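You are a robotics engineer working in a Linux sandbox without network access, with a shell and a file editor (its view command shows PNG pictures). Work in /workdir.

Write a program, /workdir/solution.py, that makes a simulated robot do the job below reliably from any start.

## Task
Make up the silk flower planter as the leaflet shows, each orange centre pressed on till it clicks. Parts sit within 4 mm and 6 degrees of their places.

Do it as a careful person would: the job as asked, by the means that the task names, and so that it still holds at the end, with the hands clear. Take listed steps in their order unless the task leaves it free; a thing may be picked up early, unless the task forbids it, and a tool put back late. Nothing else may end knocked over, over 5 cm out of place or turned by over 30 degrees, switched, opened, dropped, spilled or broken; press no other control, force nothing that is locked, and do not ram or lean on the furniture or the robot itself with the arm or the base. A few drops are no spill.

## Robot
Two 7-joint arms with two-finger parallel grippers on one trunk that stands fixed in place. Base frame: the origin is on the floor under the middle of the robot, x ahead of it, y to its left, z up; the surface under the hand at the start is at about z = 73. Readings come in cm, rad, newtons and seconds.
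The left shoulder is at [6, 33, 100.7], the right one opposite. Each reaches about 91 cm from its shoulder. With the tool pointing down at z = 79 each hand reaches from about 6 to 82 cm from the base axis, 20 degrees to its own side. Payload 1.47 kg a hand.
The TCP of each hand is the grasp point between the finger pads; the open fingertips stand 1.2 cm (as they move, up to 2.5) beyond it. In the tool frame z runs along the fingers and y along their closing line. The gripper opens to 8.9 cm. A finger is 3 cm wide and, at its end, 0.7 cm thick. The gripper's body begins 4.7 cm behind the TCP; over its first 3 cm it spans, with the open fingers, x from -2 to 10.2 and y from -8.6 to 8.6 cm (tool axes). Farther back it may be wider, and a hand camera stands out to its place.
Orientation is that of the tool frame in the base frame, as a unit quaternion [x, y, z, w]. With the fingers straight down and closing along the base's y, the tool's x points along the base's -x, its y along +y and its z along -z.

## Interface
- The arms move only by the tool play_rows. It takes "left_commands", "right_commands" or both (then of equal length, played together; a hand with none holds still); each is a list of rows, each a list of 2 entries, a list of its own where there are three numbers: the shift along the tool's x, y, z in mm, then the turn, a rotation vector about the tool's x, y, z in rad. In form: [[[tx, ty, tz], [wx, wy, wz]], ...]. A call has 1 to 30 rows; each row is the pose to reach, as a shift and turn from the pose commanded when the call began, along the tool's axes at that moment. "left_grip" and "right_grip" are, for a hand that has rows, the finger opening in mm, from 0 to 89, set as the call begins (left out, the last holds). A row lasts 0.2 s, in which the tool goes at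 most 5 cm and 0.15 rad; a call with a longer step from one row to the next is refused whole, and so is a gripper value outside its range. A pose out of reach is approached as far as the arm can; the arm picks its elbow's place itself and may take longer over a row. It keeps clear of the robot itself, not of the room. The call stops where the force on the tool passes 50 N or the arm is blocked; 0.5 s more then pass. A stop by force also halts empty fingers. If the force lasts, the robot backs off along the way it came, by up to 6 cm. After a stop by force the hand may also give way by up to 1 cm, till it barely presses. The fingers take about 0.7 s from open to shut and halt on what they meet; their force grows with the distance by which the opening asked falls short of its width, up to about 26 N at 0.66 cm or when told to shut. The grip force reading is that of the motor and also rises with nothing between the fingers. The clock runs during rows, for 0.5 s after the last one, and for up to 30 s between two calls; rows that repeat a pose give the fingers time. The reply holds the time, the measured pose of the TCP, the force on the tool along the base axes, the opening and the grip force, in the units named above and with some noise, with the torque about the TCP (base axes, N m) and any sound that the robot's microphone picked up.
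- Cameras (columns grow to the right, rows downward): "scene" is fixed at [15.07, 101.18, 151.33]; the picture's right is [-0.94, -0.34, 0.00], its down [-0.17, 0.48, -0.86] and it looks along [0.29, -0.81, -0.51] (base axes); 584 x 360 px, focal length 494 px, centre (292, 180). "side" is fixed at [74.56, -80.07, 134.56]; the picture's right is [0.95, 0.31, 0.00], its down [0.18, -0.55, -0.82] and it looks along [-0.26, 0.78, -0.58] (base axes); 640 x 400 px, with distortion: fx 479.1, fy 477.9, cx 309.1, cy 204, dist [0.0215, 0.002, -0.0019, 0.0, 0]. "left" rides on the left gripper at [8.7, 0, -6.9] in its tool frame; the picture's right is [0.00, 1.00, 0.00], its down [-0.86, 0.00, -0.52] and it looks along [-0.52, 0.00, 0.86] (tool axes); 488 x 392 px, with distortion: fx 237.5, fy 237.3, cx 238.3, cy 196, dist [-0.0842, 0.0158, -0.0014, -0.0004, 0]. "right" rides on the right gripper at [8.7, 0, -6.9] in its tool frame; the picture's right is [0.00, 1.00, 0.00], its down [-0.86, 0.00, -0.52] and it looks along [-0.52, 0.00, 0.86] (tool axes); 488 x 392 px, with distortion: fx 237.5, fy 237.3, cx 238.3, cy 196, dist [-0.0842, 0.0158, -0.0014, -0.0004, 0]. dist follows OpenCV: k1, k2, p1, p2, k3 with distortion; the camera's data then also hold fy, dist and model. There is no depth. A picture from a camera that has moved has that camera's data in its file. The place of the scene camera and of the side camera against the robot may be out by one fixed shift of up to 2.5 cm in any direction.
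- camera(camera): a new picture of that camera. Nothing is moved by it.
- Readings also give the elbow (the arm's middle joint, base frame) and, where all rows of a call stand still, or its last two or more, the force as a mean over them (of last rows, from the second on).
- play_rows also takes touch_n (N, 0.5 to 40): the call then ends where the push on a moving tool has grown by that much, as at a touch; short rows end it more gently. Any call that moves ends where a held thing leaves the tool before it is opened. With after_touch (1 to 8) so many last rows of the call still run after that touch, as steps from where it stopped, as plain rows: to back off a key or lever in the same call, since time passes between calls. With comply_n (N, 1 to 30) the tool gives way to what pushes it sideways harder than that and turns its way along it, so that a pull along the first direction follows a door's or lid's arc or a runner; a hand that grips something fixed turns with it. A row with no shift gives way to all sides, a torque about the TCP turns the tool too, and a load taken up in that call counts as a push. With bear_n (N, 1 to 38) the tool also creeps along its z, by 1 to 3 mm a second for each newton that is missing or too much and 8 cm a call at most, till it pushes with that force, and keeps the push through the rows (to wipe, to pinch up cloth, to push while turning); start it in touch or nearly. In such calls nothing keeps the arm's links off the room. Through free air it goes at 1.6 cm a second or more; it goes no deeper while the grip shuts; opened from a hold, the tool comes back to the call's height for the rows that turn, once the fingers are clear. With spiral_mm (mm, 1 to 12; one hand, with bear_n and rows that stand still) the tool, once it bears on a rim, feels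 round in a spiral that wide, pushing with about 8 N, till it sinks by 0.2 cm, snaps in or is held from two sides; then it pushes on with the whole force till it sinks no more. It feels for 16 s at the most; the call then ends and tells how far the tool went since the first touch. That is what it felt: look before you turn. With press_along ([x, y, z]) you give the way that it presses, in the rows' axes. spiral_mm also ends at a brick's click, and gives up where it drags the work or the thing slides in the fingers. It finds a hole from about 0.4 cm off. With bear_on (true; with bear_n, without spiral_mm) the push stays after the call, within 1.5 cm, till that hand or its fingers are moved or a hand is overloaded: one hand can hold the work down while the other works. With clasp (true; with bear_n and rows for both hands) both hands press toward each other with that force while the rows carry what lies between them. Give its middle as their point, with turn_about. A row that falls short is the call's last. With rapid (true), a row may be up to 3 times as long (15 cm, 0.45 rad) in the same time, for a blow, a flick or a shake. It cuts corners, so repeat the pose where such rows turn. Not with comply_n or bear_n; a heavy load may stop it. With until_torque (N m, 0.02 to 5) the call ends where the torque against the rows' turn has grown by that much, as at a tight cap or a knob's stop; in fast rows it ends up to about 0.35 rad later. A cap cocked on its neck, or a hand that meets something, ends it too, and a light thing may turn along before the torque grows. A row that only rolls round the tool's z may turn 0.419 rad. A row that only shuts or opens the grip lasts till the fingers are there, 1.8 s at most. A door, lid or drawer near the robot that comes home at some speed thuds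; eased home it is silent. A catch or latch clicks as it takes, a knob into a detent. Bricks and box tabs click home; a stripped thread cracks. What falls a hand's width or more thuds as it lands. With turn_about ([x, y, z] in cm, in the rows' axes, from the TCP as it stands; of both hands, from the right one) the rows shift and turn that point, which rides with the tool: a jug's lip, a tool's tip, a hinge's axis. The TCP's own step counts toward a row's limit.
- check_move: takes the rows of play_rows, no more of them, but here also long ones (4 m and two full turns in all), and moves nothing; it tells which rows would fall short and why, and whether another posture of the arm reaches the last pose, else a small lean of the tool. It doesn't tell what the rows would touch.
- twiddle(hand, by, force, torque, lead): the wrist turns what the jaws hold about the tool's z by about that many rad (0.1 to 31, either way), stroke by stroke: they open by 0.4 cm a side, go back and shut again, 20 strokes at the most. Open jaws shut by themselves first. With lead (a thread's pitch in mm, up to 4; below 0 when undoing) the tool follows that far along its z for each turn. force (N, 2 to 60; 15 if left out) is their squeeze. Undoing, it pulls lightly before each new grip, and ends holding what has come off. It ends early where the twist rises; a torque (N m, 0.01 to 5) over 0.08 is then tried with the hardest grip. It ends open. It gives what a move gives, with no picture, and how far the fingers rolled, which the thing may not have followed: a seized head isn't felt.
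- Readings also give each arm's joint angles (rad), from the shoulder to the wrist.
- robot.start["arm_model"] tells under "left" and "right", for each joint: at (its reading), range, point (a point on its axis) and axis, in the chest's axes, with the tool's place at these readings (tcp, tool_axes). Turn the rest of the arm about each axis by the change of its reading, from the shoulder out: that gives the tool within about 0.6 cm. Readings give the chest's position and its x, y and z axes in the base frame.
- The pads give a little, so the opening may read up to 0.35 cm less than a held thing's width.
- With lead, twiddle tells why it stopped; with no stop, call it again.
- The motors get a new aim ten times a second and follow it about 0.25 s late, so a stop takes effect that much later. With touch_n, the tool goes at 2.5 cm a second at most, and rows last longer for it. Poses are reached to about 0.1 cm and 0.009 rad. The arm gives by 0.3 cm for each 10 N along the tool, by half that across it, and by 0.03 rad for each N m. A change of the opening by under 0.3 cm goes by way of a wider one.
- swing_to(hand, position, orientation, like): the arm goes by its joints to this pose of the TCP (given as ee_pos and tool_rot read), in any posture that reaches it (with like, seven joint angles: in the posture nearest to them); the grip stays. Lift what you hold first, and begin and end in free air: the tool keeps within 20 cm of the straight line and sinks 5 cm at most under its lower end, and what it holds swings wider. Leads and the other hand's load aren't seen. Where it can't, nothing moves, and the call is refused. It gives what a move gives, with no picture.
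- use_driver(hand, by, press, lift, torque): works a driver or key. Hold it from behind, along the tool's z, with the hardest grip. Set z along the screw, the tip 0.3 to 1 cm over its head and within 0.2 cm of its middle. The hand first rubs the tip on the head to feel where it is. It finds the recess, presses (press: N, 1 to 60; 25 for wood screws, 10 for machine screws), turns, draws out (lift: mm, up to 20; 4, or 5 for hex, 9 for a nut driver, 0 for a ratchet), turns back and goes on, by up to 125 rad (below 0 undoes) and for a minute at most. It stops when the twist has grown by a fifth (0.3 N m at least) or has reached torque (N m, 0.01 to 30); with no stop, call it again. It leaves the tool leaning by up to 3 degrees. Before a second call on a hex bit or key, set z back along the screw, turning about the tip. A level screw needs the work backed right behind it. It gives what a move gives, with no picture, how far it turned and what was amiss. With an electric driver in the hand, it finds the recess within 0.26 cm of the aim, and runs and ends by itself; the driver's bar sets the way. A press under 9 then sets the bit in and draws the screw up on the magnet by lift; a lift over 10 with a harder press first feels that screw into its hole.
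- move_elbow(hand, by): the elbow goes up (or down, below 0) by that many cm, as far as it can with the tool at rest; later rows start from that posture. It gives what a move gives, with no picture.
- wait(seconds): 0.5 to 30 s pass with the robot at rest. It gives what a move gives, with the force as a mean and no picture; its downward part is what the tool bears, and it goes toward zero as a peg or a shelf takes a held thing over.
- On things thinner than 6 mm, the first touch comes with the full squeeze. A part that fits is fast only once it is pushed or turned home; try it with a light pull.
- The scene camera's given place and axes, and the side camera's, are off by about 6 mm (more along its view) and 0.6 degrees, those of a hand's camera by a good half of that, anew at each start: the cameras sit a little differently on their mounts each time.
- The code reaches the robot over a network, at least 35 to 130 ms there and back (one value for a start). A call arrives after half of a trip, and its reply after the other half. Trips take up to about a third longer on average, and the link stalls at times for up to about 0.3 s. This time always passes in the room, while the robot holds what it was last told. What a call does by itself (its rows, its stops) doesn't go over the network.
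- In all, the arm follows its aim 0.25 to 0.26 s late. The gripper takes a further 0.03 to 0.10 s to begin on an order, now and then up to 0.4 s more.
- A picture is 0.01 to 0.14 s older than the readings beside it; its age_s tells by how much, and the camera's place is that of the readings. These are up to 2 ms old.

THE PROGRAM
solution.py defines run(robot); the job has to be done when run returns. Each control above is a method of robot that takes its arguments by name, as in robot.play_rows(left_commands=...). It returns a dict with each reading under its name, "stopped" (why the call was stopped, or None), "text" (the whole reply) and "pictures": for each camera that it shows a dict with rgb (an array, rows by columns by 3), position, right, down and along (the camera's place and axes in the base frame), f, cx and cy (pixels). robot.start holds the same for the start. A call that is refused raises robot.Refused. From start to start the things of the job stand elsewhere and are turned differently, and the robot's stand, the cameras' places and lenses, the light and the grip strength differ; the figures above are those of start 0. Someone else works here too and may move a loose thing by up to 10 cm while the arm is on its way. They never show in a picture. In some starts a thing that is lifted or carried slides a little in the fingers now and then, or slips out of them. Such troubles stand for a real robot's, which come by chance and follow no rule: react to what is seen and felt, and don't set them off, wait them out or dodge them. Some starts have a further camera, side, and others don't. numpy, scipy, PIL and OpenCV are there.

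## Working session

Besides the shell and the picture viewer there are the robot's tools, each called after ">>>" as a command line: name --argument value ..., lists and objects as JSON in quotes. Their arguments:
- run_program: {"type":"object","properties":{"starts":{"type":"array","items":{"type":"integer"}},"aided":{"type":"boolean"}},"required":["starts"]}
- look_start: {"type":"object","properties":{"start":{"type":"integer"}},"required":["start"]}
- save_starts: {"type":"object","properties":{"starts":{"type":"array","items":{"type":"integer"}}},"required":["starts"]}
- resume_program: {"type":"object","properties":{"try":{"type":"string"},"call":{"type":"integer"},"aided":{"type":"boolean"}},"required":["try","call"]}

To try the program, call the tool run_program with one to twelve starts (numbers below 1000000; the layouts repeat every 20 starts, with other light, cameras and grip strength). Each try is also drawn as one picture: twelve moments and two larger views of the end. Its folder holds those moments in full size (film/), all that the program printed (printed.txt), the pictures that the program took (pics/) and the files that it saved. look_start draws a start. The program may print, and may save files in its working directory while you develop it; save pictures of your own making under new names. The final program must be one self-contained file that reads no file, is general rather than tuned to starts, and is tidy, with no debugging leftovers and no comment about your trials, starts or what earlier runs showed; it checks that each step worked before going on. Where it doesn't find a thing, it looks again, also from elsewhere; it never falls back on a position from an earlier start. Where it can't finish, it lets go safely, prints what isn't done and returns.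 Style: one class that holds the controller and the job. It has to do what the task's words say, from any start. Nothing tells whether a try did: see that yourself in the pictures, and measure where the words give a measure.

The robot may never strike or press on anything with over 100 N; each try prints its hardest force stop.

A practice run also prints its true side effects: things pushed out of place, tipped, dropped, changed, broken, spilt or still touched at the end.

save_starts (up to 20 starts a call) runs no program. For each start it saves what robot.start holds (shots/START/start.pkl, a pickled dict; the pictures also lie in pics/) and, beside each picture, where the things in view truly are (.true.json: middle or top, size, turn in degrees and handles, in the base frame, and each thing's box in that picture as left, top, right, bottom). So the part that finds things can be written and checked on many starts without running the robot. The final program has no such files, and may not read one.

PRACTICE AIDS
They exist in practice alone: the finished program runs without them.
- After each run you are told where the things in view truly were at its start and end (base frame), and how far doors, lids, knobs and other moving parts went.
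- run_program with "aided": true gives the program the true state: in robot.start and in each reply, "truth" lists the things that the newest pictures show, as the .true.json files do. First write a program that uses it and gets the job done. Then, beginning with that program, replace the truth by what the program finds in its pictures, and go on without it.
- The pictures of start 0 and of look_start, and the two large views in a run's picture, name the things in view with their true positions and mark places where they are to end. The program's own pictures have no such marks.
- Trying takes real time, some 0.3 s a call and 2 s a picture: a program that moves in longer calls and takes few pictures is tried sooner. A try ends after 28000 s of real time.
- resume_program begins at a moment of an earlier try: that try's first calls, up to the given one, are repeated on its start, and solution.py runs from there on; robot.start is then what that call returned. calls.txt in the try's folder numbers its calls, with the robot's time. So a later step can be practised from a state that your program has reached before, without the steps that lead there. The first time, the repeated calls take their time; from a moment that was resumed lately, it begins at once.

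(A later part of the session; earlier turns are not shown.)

View /workdir/tmp/a.png

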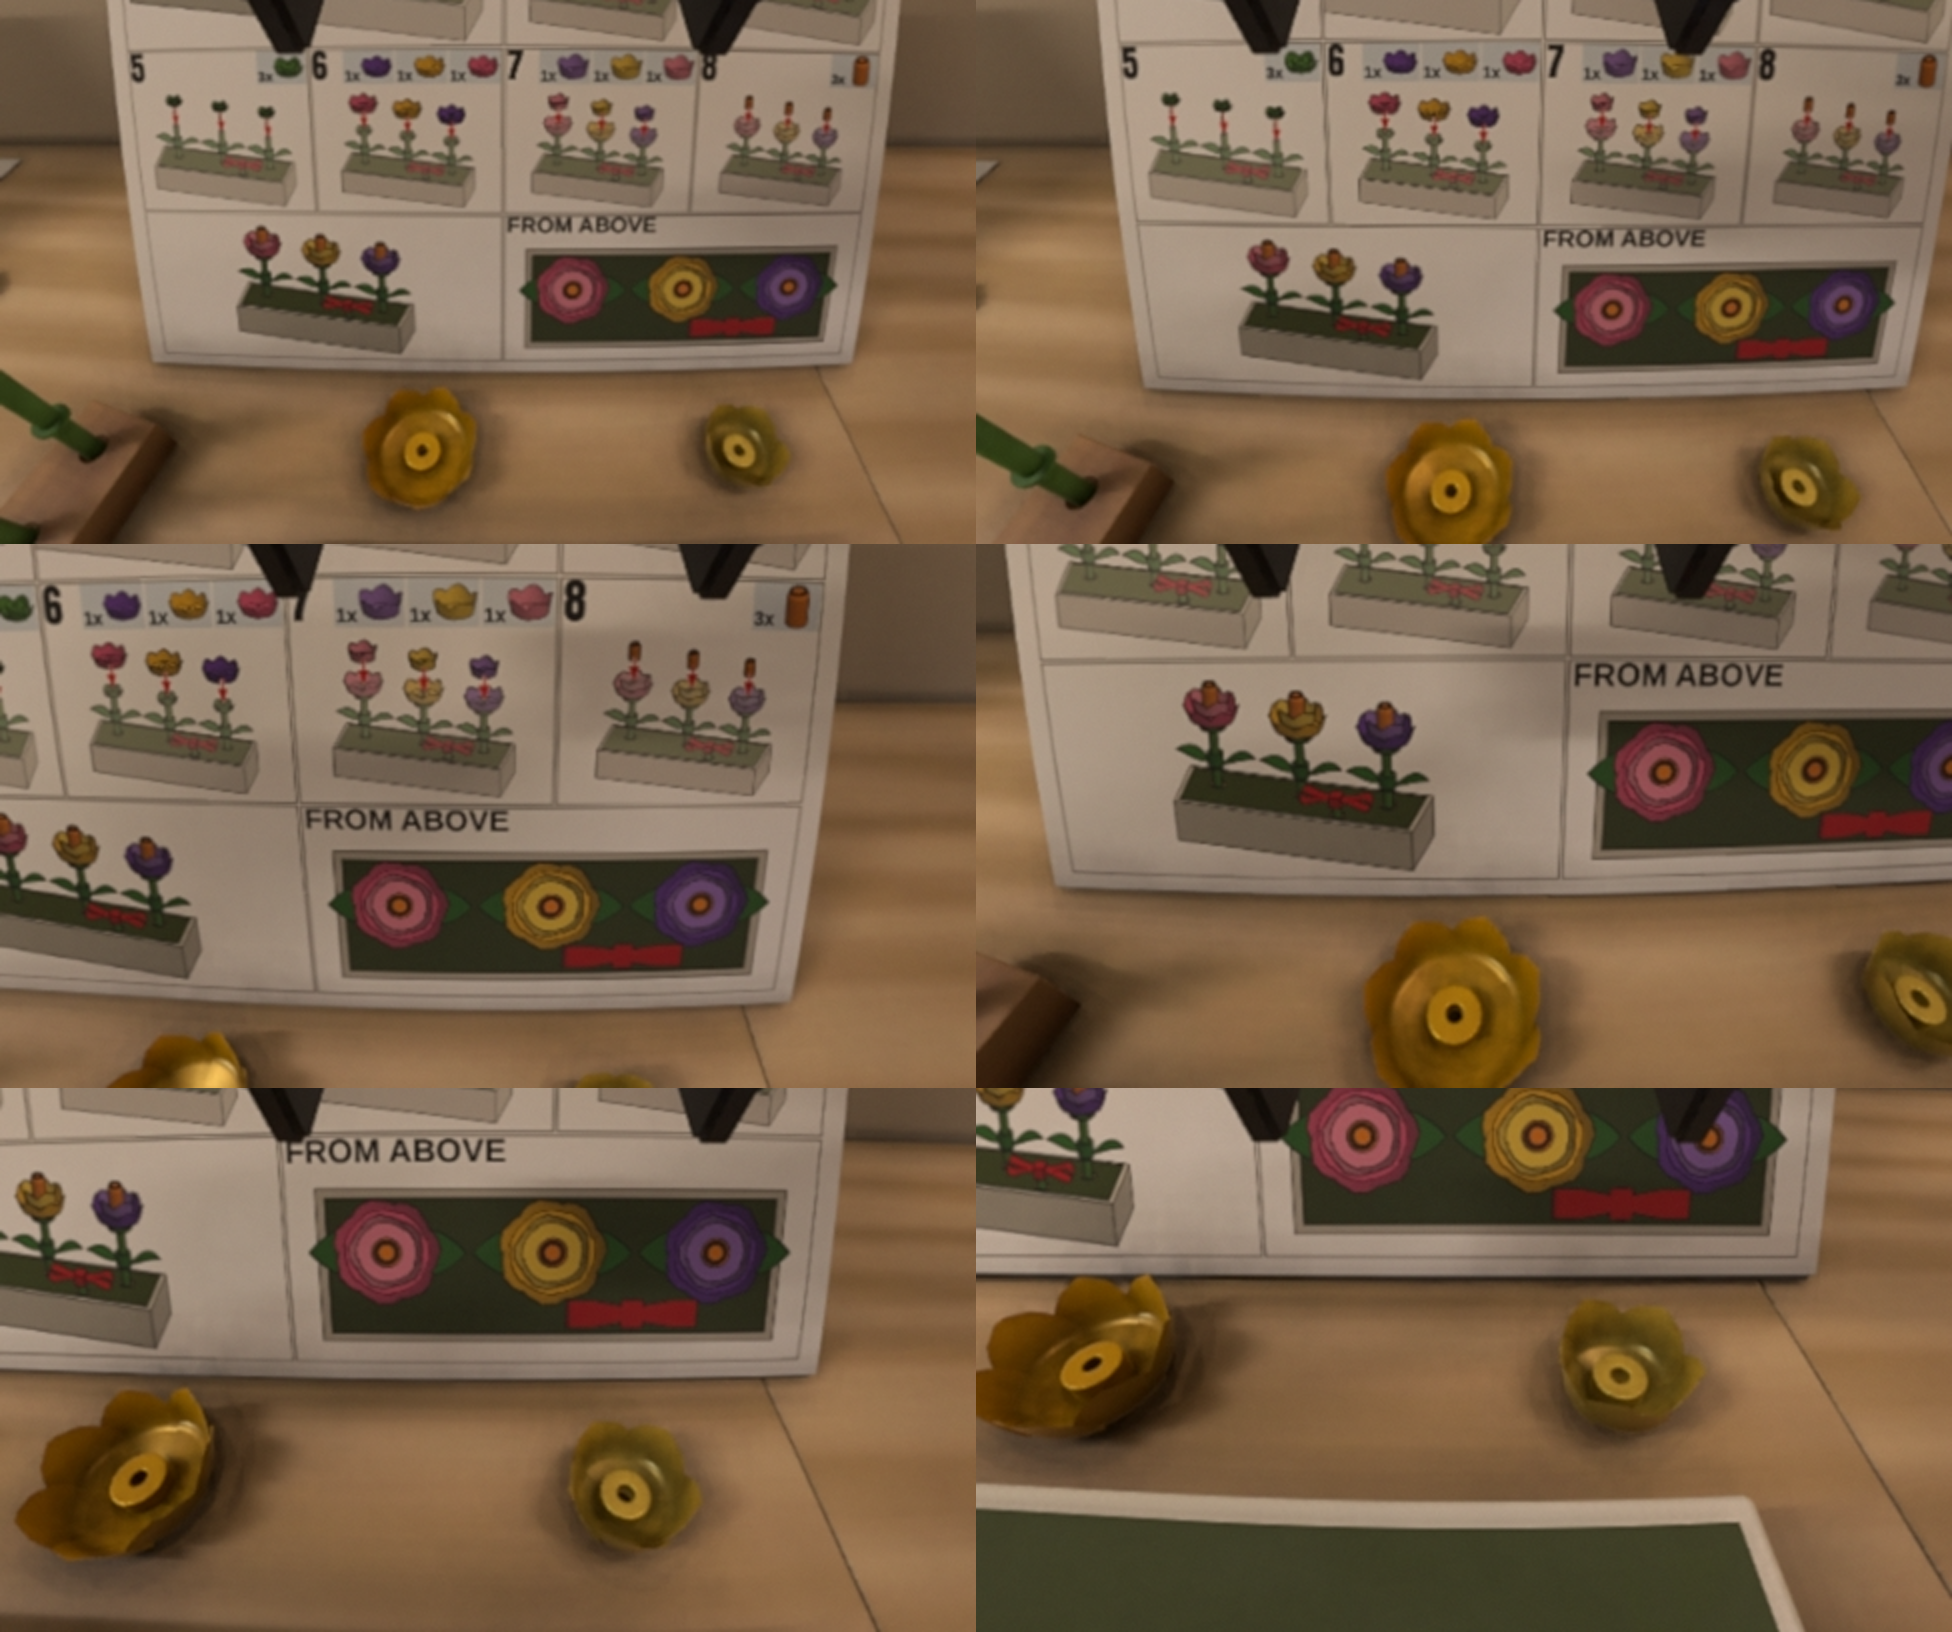

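View /workdir/runs/002_start0/film.png

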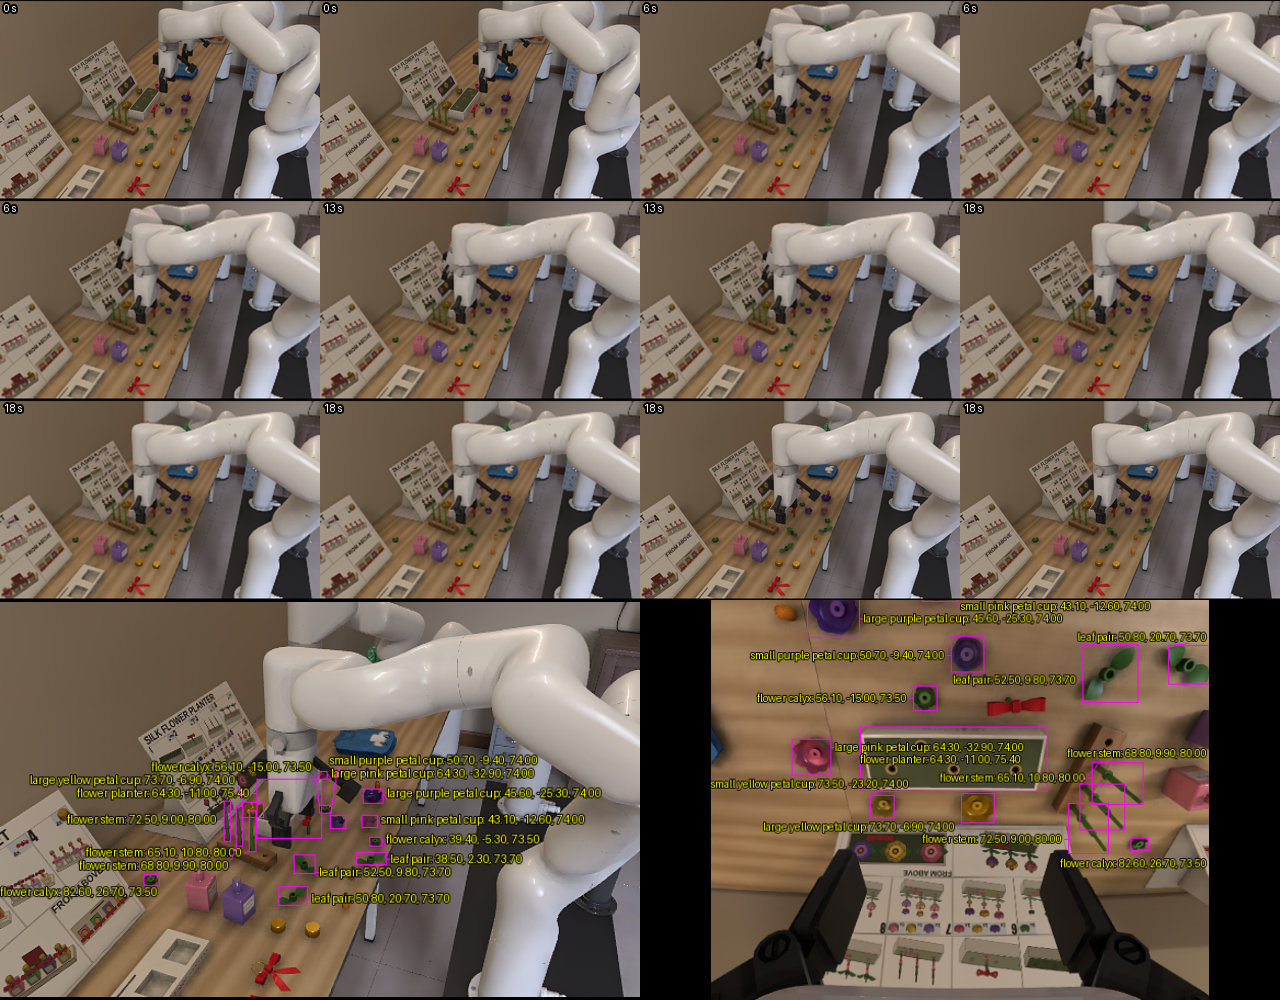

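```bash
cd /workdir; mkdir -p dev; cat > dev/xl.py <<'EOF'
import numpy as np, time, pickle, os
from scipy.spatial.transform import Rotation as Rot

def down(yaw=0.0, pitch=0.0, roll=0.0):
    R = np.diag([-1.0, 1.0, -1.0])
    return Rot.from_euler('z', yaw, degrees=True).as_matrix() @ Rot.from_euler('y', -pitch, degrees=True).as_matrix() @ Rot.from_euler('x', roll, degrees=True).as_matrix() @ R

CAM = np.array([8.7, 0, -6.9])
class X:
    def __init__(s, robot):
        s.r = robot; s.last = robot.start; s.shots = []
        s.cmd = {h: s.pose(h) for h in ('left', 'right')}
    def pose(s, h):
        return np.array(s.last[h + '_ee_pos']), Rot.from_quat(s.last[h + '_tool_rot']).as_matrix()
    def move(s, h, p=None, R=None, grip=None, step=4.0, hold=0, quiet=False, **kw):
        p0, R0 = s.cmd[h]
        if p is None: p = p0
        if R is None: R = R0
        p = np.array(p, float)
        d = R0.T @ (np.array(p) - p0) * 10
        w = Rot.from_matrix(R0.T @ R).as_rotvec()
        n = int(max(1, np.ceil(np.linalg.norm(d) / (step*10)), np.ceil(np.linalg.norm(w) / 0.14)))
        n = min(n, 30 - hold)
        rows = [[list(d * (i + 1) / n), list(w * (i + 1) / n)] for i in range(n)]
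        rows += [rows[-1]] * hold
        a = {h + '_commands': rows}
        if grip is not None: a[h + '_grip'] = grip
        t=time.time()
        s.last = s.r.play_rows(**a, **kw)
        s.cmd[h] = (p, R)
        pm, Rm = s.pose(h)
        err = pm - p
        ea = np.degrees(Rot.from_matrix(Rm @ R.T).as_rotvec())
        if s.last['stopped'] or np.linalg.norm(err) > 0.6 or kw:
            s.cmd[h] = (pm, Rm)
        if not quiet: print('move', h, np.round(p, 2), n, 'err', np.round(err, 2), np.round(ea, 2), s.last['stopped'], 'F', s.last[h+'_ft_force'], 'w', s.last[h+'_grip_width'], s.last[h+'_gripper_force'], 't', s.last['time'], round(time.time()-t,2), {k:v for k,v in s.last.items() if 'sound' in k or 'hear' in k})
    def shot(s, h, name):
        r = s.r.camera(camera=h)
        s.shots.append((name, r['pictures'][h], s.last[h+'_ee_pos'] if h in ('left','right') else None, s.last[h+'_tool_rot'] if h in ('left','right') else None, r.get('truth')))
        pickle.dump(s.shots, open('shots.pkl','wb'))
        return r
    def view(s, h, target, dist, yaw, pitch, off=0.0):
        """tool pose so that the camera looks at target (off degrees toward the picture's top)"""
        R = down(yaw, pitch)
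        a = np.radians(31.1 - off)
        look = R @ np.array([-np.sin(a), 0, np.cos(a)])
        return np.array(target) - dist * look - R @ CAM, R
EOF
cat > solution.py <<'EOF'
import sys; sys.path.insert(0,'/workdir/dev')
from xl import *
def run(robot):
    x = X(robot)
    x.move('left', [44, 45, 103], down())
    x.move('right', [60, -11, 104], down(0, 30), grip=89)
    for i,(xx,yy,zz) in enumerate([(82,-6,101),(84,-20,101),(86,-16,99)]):
        x.move('right', [xx, yy, zz], down(0, 35), hold=2)
        x.shot('right', 'leaflet%d'%i)
    x.move('right', [50, -11, 100], down(0, 20))
    for name,t in [('centre',[45.6,-32.2,74]),('large',[45.6,-25.3,74]),('small',[43.1,-12.6,74]),('calyx',[39.4,-5.3,73.5])]:
        for pitch,off,d in [(-15,16,8),(10,16,8),(45,16,8)]:
            p,R=x.view('right',t,d,0,pitch,off)
            if p[2]<78.5: 
                p,R=x.view('right',t,d+(78.5-p[2])*1.1,0,pitch,off)
            x.move('right',p,R,hold=2)
            x.shot('right',name+str(pitch))
        x.move('right',p+[0,0,6],down(0,10))
    x.move('right', [45, -30, 100], down(0, 0))
    x.move('left', [45, 10, 100], down(0, 0))
    for name,t in [('leaf',[38.5,2.3,73.7])]:
        for pitch,off,d in [(-15,16,12),(10,16,10),(45,16,9)]:
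            p,R=x.view('left',t,d,0,pitch,off)
            x.move('left',p,R,hold=2)
            x.shot('left',name+str(pitch))
    x.move('left', [45, 5, 95], down(0, 20))
    for name,t,pitch,off,d in [('bow',[54.5,-2,77],10,16,13),('bow',[54.5,-2,77],50,16,12),('stem',[65.1,10.8,80],55,10,15)]:
        p,R=x.view('left',t,d,0,pitch,off)
        x.move('left',p,R,hold=2)
        x.shot('left',name+str(pitch))
    x.move('left', [45, 10, 100], down(0, 0))
EOF
python3 - <<'EOF'
import pickle,numpy as np,cv2
d=pickle.load(open('/workdir/shots/0/start.pkl','rb'))
def ray(p,u,v):
    K=np.array([[p['f'],0,p['cx']],[0,p.get('fy',p['f']),p['cy']],[0,0,1]])
    n=cv2.undistortPoints(np.array([[[u,v]]],float),K,np.array(p.get('dist',np.zeros(5))))[0,0]
    return p['position'],p['along']+n[0]*p['right']+n[1]*p['down']
def onz(p,u,v,z):
    o,r=ray(p,u,v);return o+r*(z-o[2])/r[2]
P=d['pictures']
print(onz(P['right'],460/2.5,322/2.5,74),onz(P['right'],915/2.5,485/2.5,73),onz(P['right'],577/2.5,317/2.5,74))
EOF
```

```text
[ 46.29231475 -31.41443609  74.        ] [57.18897558 -2.92138172 73.        ] [ 46.05976144 -25.06804476  74.        ]
```

```bash
cd /workdir; sed -i 's/\[45.6,-32.2,74\]/[45.9,-31.6,74]/; s/\[54.5,-2,77\]/[56.7,-3.1,77]/g' solution.py
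```

```text
(no output)
```

>>> run_program --starts '[0]'

```text
start 0: the program ran to its end; ended at 65 s after 53 calls; force stops 0; side effects: none; picture: runs/003_start0/film.png
truly, at the start (base frame, cm): flower planter middle [64.3, -11.0, 75.4], turned -90.0 degrees; flower stem middle [65.1, 10.8, 80.0], turned -103.0 degrees; leaf pair middle [38.5, 2.3, 73.7], turned 48.0 degrees; flower calyx middle [82.6, 26.7, 73.5], turned -160.0 degrees; large pink petal cup middle [64.3, -32.9, 74.0], turned -119.0 degrees; small pink petal cup middle [43.1, -12.6, 74.0], turned 20.0 degrees; flower stem middle [68.8, 9.9, 80.0], turned -103.0 degrees; leaf pair middle [52.5, 9.8, 73.7], turned 144.0 degrees; flower calyx middle [39.4, -5.3, 73.5], turned -103.0 degrees; large yellow petal cup middle [73.7, -6.9, 74.0], turned -178.0 degrees; small yellow petal cup middle [73.5, -23.2, 74.0], turned -142.0 degrees; flower stem middle [72.5, 9.0, 80.0], turned -103.0 degrees; leaf pair middle [50.8, 20.7, 73.7], turned 64.0 degrees; flower calyx middle [56.1, -15.0, 73.5], turned -87.0 degrees; large purple petal cup middle [45.6, -25.3, 74.0], turned 163.0 degrees; small purple petal cup middle [50.7, -9.4, 74.0], turned 170.0 degrees
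truly, at the end (base frame, cm): flower planter middle [64.3, -11.0, 75.4], turned -90.0 degrees; flower stem middle [65.1, 10.8, 80.0], turned -103.0 degrees; leaf pair middle [38.5, 2.3, 73.7], turned 48.0 degrees; flower calyx middle [82.6, 26.7, 73.5], turned -160.0 degrees; large pink petal cup middle [64.3, -32.9, 74.0], turned -119.0 degrees; small pink petal cup middle [43.1, -12.6, 74.0], turned 20.0 degrees; flower stem middle [68.8, 9.9, 80.0], turned -103.0 degrees; leaf pair middle [52.5, 9.8, 73.7], turned 144.0 degrees; flower calyx middle [39.4, -5.3, 73.5], turned -103.0 degrees; large yellow petal cup middle [73.7, -6.9, 74.0], turned -178.0 degrees; small yellow petal cup middle [73.5, -23.2, 74.0], turned -142.0 degrees; flower stem middle [72.5, 9.0, 80.0], turned -103.0 degrees; leaf pair middle [50.8, 20.7, 73.7], turned 64.0 degrees; flower calyx middle [56.1, -15.0, 73.5], turned -87.0 degrees; large purple petal cup middle [45.6, -25.3, 74.0], turned 163.0 degrees; small purple petal cup middle [50.7, -9.4, 74.0], turned 170.0 degrees
 49.7  -25.3   79.26] 5 err [-0.19 -0.27  0.22] [-0.11  0.23 -0.04] None F [-0.3, -0.1, -0.3] w 8.9 0.0 t 26.6 1.57 {}
move right [ 49.7  -25.3   85.26] 5 err [-0.08  0.    0.21] [-0.1   0.02 -0.12] None F [1.4, 0.2, 0.7] w 8.9 0.0 t 28.3 1.98 {}
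move right [ 49.69 -12.6   79.04] 4 err [ 0.3  -0.29  0.31] [-0.14 -0.07 -0.21] None F [0.8, -0.8, 0.8] w 8.9 0.1 t 30.1 1.77 {}
move right [ 48.29 -12.6   78.49] 4 err [-0.01 -0.24  0.28] [-0.08  0.02 -0.35] None F [-0.3, 0.2, 1.2] w 8.9 0.2 t 32.0 1.79 {}
move right [ 47.2  -12.6   79.26] 5 err [-0.14 -0.15  0.33] [-0.29  0.23 -0.49] None F [0.3, 1.1, -0.1] w 8.9 0.1 t 34.1 1.73 {}
move right [ 47.2  -12.6   85.26] 5 err [-0.29 -0.06  0.27] [-0.11 -0.1  -0.01] None F [0.0, 0.8, -0.7] w 8.9 0.0 t 35.8 1.06 {}
move right [45.99 -5.3  79.09] 4 err [-0.42 -0.18  0.16] [-0.26 -0.07 -0.2 ] None F [-0.2, -0.8, -0.4] w 8.9 0.0 t 37.6 1.91 {}
move right [44.35 -5.3  78.49] 4 err [-0.13 -0.17  0.21] [-0.33  0.02 -0.14] None F [0.3, 1.2, 1.3] w 8.9 0.0 t 39.5 1.29 {}
move right [43.5  -5.3  78.76] 5 err [ 0.01 -0.25  0.21] [0.   0.08 0.  ] None F [1.0, 0.0, 0.0] w 8.9 0.1 t 41.7 1.33 {}
move right [43.5  -5.3  84.76] 5 err [-0.1  -0.3   0.34] [-0.24  0.13  0.09] None F [-0.5, 0.3, 0.4] w 8.9 0.1 t 43.4 1.12 {}
move right [ 45. -30. 100.] 8 err [-0.01  0.31  0.31] [-0.23 -0.11 -0.23] None F [1.0, 0.7, -0.4] w 8.9 0.0 t 45.8 1.8 {}
move left [ 45.  10. 100.] 9 err [ 0.28 -0.08 -0.38] [0.11 0.   0.  ] None F [0.3, 0.1, -0.1] w 8.87 0.1 t 48.2 2.49 {}
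move left [45.1   2.3  76.78] 7 err [ 0.22 -0.02  0.09] [-0.03 -0.07 -0.23] None F [0.0, 0.8, -0.5] w 8.87 0.1 t 50.6 2.28 {}
move left [44.02  2.3  77.47] 4 err [ 0.01 -0.02  0.07] [-0.02  0.02  0.23] None F [0.3, 1.1, 0.8] w 8.87 0.0 t 52.5 1.82 {}
move left [41.73  2.3  79.46] 5 err [0.01 0.14 0.02] [-0.26  0.08  0.02] None F [0.0, 0.2, 0.4] w 8.87 0.1 t 54.6 1.31 {}
move left [45.  5. 95.] 5 err [-0.16  0.05  0.03] [-0.19 -0.28 -0.27] None F [0.5, -0.7, 1.0] w 8.87 0.0 t 56.3 2.29 {}
move left [60.95 -3.1  83.49] 6 err [ 0.04  0.14 -0.14] [-0.02  0.02  0.23] None F [-0.1, 0.2, 0.5] w 8.87 0.1 t 58.5 2.15 {}
move left [56.69 -3.1  84.28] 5 err [-0.23  0.09  0.02] [-0.05 -0.05  0.1 ] None F [0.2, -0.2, 0.2] w 8.87 0.0 t 60.7 2.15 {}
move left [61.18 10.8  86.77] 4 err [ 0.16 -0.06 -0.08] [-0.1  -0.13 -0.05] None F [-0.9, -0.2, 0.0] w 8.87 0.1 t 62.6 1.81 {}
move left [ 45.  10. 100.] 7 err [0.01 0.05 0.14] [ 0.   -0.34 -0.23] None F [-0.2, -0.3, -0.1] w 8.87 0.1 t 64.8 1.62 {}
```

```bash
cd /workdir; head -20 runs/003_start0/printed.txt; python3 -c "
import cv2, numpy as np, pickle
S=pickle.load(open('runs/003_start0/shots.pkl','rb'))
print([s[0] for s in S])
g=lambda i:S[i][1]['rgb'][::-1,::-1,::-1]
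ims=[cv2.resize(g(i)[100:300],None,fx=3,fy=3,interpolation=cv2.INTER_CUBIC) for i in range(3)]
cv2.imwrite('tmp/a.png',np.vstack(ims))
ims=[cv2.resize(g(i)[165:365,130:370],None,fx=2.5,fy=2.5,interpolation=cv2.INTER_CUBIC) for i in range(3,15)]
im=np.vstack([np.hstack(ims[i*3:i*3+3]) for i in range(4)])
cv2.imwrite('tmp/b.png',(255*(im/255.)**0.7).astype(np.uint8))
ims=[cv2.resize(g(i)[100:392,90:410],None,fx=2,fy=2,interpolation=cv2.INTER_CUBIC) for i in range(15,21)]
im=np.vstack([np.hstack(ims[i*3:i*3+3]) for i in range(2)])
cv2.imwrite('tmp/c.png',(255*(im/255.)**0.7).astype(np.uint8))
"
```

```text
move left [ 44.  45. 103.] 8 err [ 0.35 -0.2   0.27] [-0.23  0.   -0.23] None F [0.5, -0.1, 0.0] w 8.87 0.0 t 2.3 2.27 {}
move right [ 60. -11. 104.] 5 err [0.01 0.15 0.05] [-0.11  0.09 -0.03] None F [-0.9, -1.0, -1.5] w 8.9 0.0 t 3.9 1.48 {}
move right [ 82.  -6. 101.] 6 err [-0.76  0.12 -0.17] [ 0.26 -0.02  0.32] None F [-0.8, 0.0, 0.2] w 8.9 0.1 t 6.1 2.28 {}
move right [ 84. -20. 101.] 4 err [-0.09 -0.19  0.38] [ 0.14 -0.02 -0.07] None F [0.0, 0.0, -0.1] w 8.9 0.0 t 8.0 1.55 {}
move right [ 86. -16.  99.] 2 err [-0.06 -0.13  0.27] [ 0.14 -0.02 -0.07] None F [0.9, -1.1, 0.6] w 8.9 0.0 t 9.5 1.05 {}
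move right [ 50. -11. 100.] 10 err [-0.23 -0.15  0.26] [-0.32 -0.15 -0.17] None F [0.2, 0.9, -0.3] w 8.9 0.0 t 12.4 1.83 {}
move right [ 52.49 -31.6   79.04] 8 err [-0.12 -0.32  0.19] [-0.24 -0.07 -0.08] None F [-0.5, -0.4, -0.6] w 8.9 0.1 t 15.0 2.53 {}
move right [ 51.09 -31.6   78.49] 4 err [-0.06 -0.22  0.32] [-0.09  0.13 -0.24] None F [-0.1, -0.4, 0.3] w 8.9 0.1 t 16.9 1.23 {}
move right [ 50.   -31.6   79.26] 5 err [-0.23 -0.2   0.27] [-0.34  0.08 -0.39] None F [0.4, 0.4, 0.5] w 8.9 0.1 t 19.0 1.89 {}
move right [ 50.   -31.6   85.26] 5 err [-0.02 -0.08  0.27] [-0.3  -0.33 -0.49] None F [-0.5, 0.1, 0.9] w 8.9 0.0 t 20.7 1.04 {}
move right [ 52.19 -25.3   79.04] 4 err [-0.12 -0.29  0.29] [-0.14  0.17 -0.21] None F [-0.2, -0.1, -0.6] w 8.9 0.1 t 22.5 1.12 {}
move right [ 50.79 -25.3   78.49] 4 err [-0.22 -0.13  0.27] [-0.2   0.24 -0.36] None F [0.2, -0.2, 0.7] w 8.9 0.2 t 24.4 1.24 {}
move right [ 49.7  -25.3   79.26] 5 err [-0.19 -0.27  0.22] [-0.11  0.23 -0.04] None F [-0.3, -0.1, -0.3] w 8.9 0.0 t 26.6 1.57 {}
move right [ 49.7  -25.3   85.26] 5 err [-0.08  0.    0.21] [-0.1   0.02 -0.12] None F [1.4, 0.2, 0.7] w 8.9 0.0 t 28.3 1.98 {}
move right [ 49.69 -12.6   79.04] 4 err [ 0.3  -0.29  0.31] [-0.14 -0.07 -0.21] None F [0.8, -0.8, 0.8] w 8.9 0.1 t 30.1 1.77 {}
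move right [ 48.29 -12.6   78.49] 4 err [-0.01 -0.24  0.28] [-0.08  0.02 -0.35] None F [-0.3, 0.2, 1.2] w 8.9 0.2 t 32.0 1.79 {}
move right [ 47.2  -12.6   79.26] 5 err [-0.14 -0.15  0.33] [-0.29  0.23 -0.49] None F [0.3, 1.1, -0.1] w 8.9 0.1 t 34.1 1.73 {}
move right [ 47.2  -12.6   85.26] 5 err [-0.29 -0.06  0.27] [-0.11 -0.1  -0.01] None F [0.0, 0.8, -0.7] w 8.9 0.0 t 35.8 1.06 {}
move right [45.99 -5.3  79.09] 4 err [-0.42 -0.18  0.16] [-0.26 -0.07 -0.2 ] None F [-0.2, -0.8, -0.4] w 8.9 0.0 t 37.6 1.91 {}
move right [44.35 -5.3  78.49] 4 err [-0.13 -0.17  0.21] [-0.33  0.02 -0.14] None F [0.3, 1.2, 1.3] w 8.9 0.0 t 39.5 1.29 {}
['leaflet0', 'leaflet1', 'leaflet2', 'centre-15', 'centre10', 'centre45', 'large-15', 'large10', 'large45', 'small-15', 'small10', 'small45', 'calyx-15', 'calyx10', 'calyx45', 'leaf-15', 'leaf10', 'leaf45', 'bow10', 'bow50', 'stem55']
```

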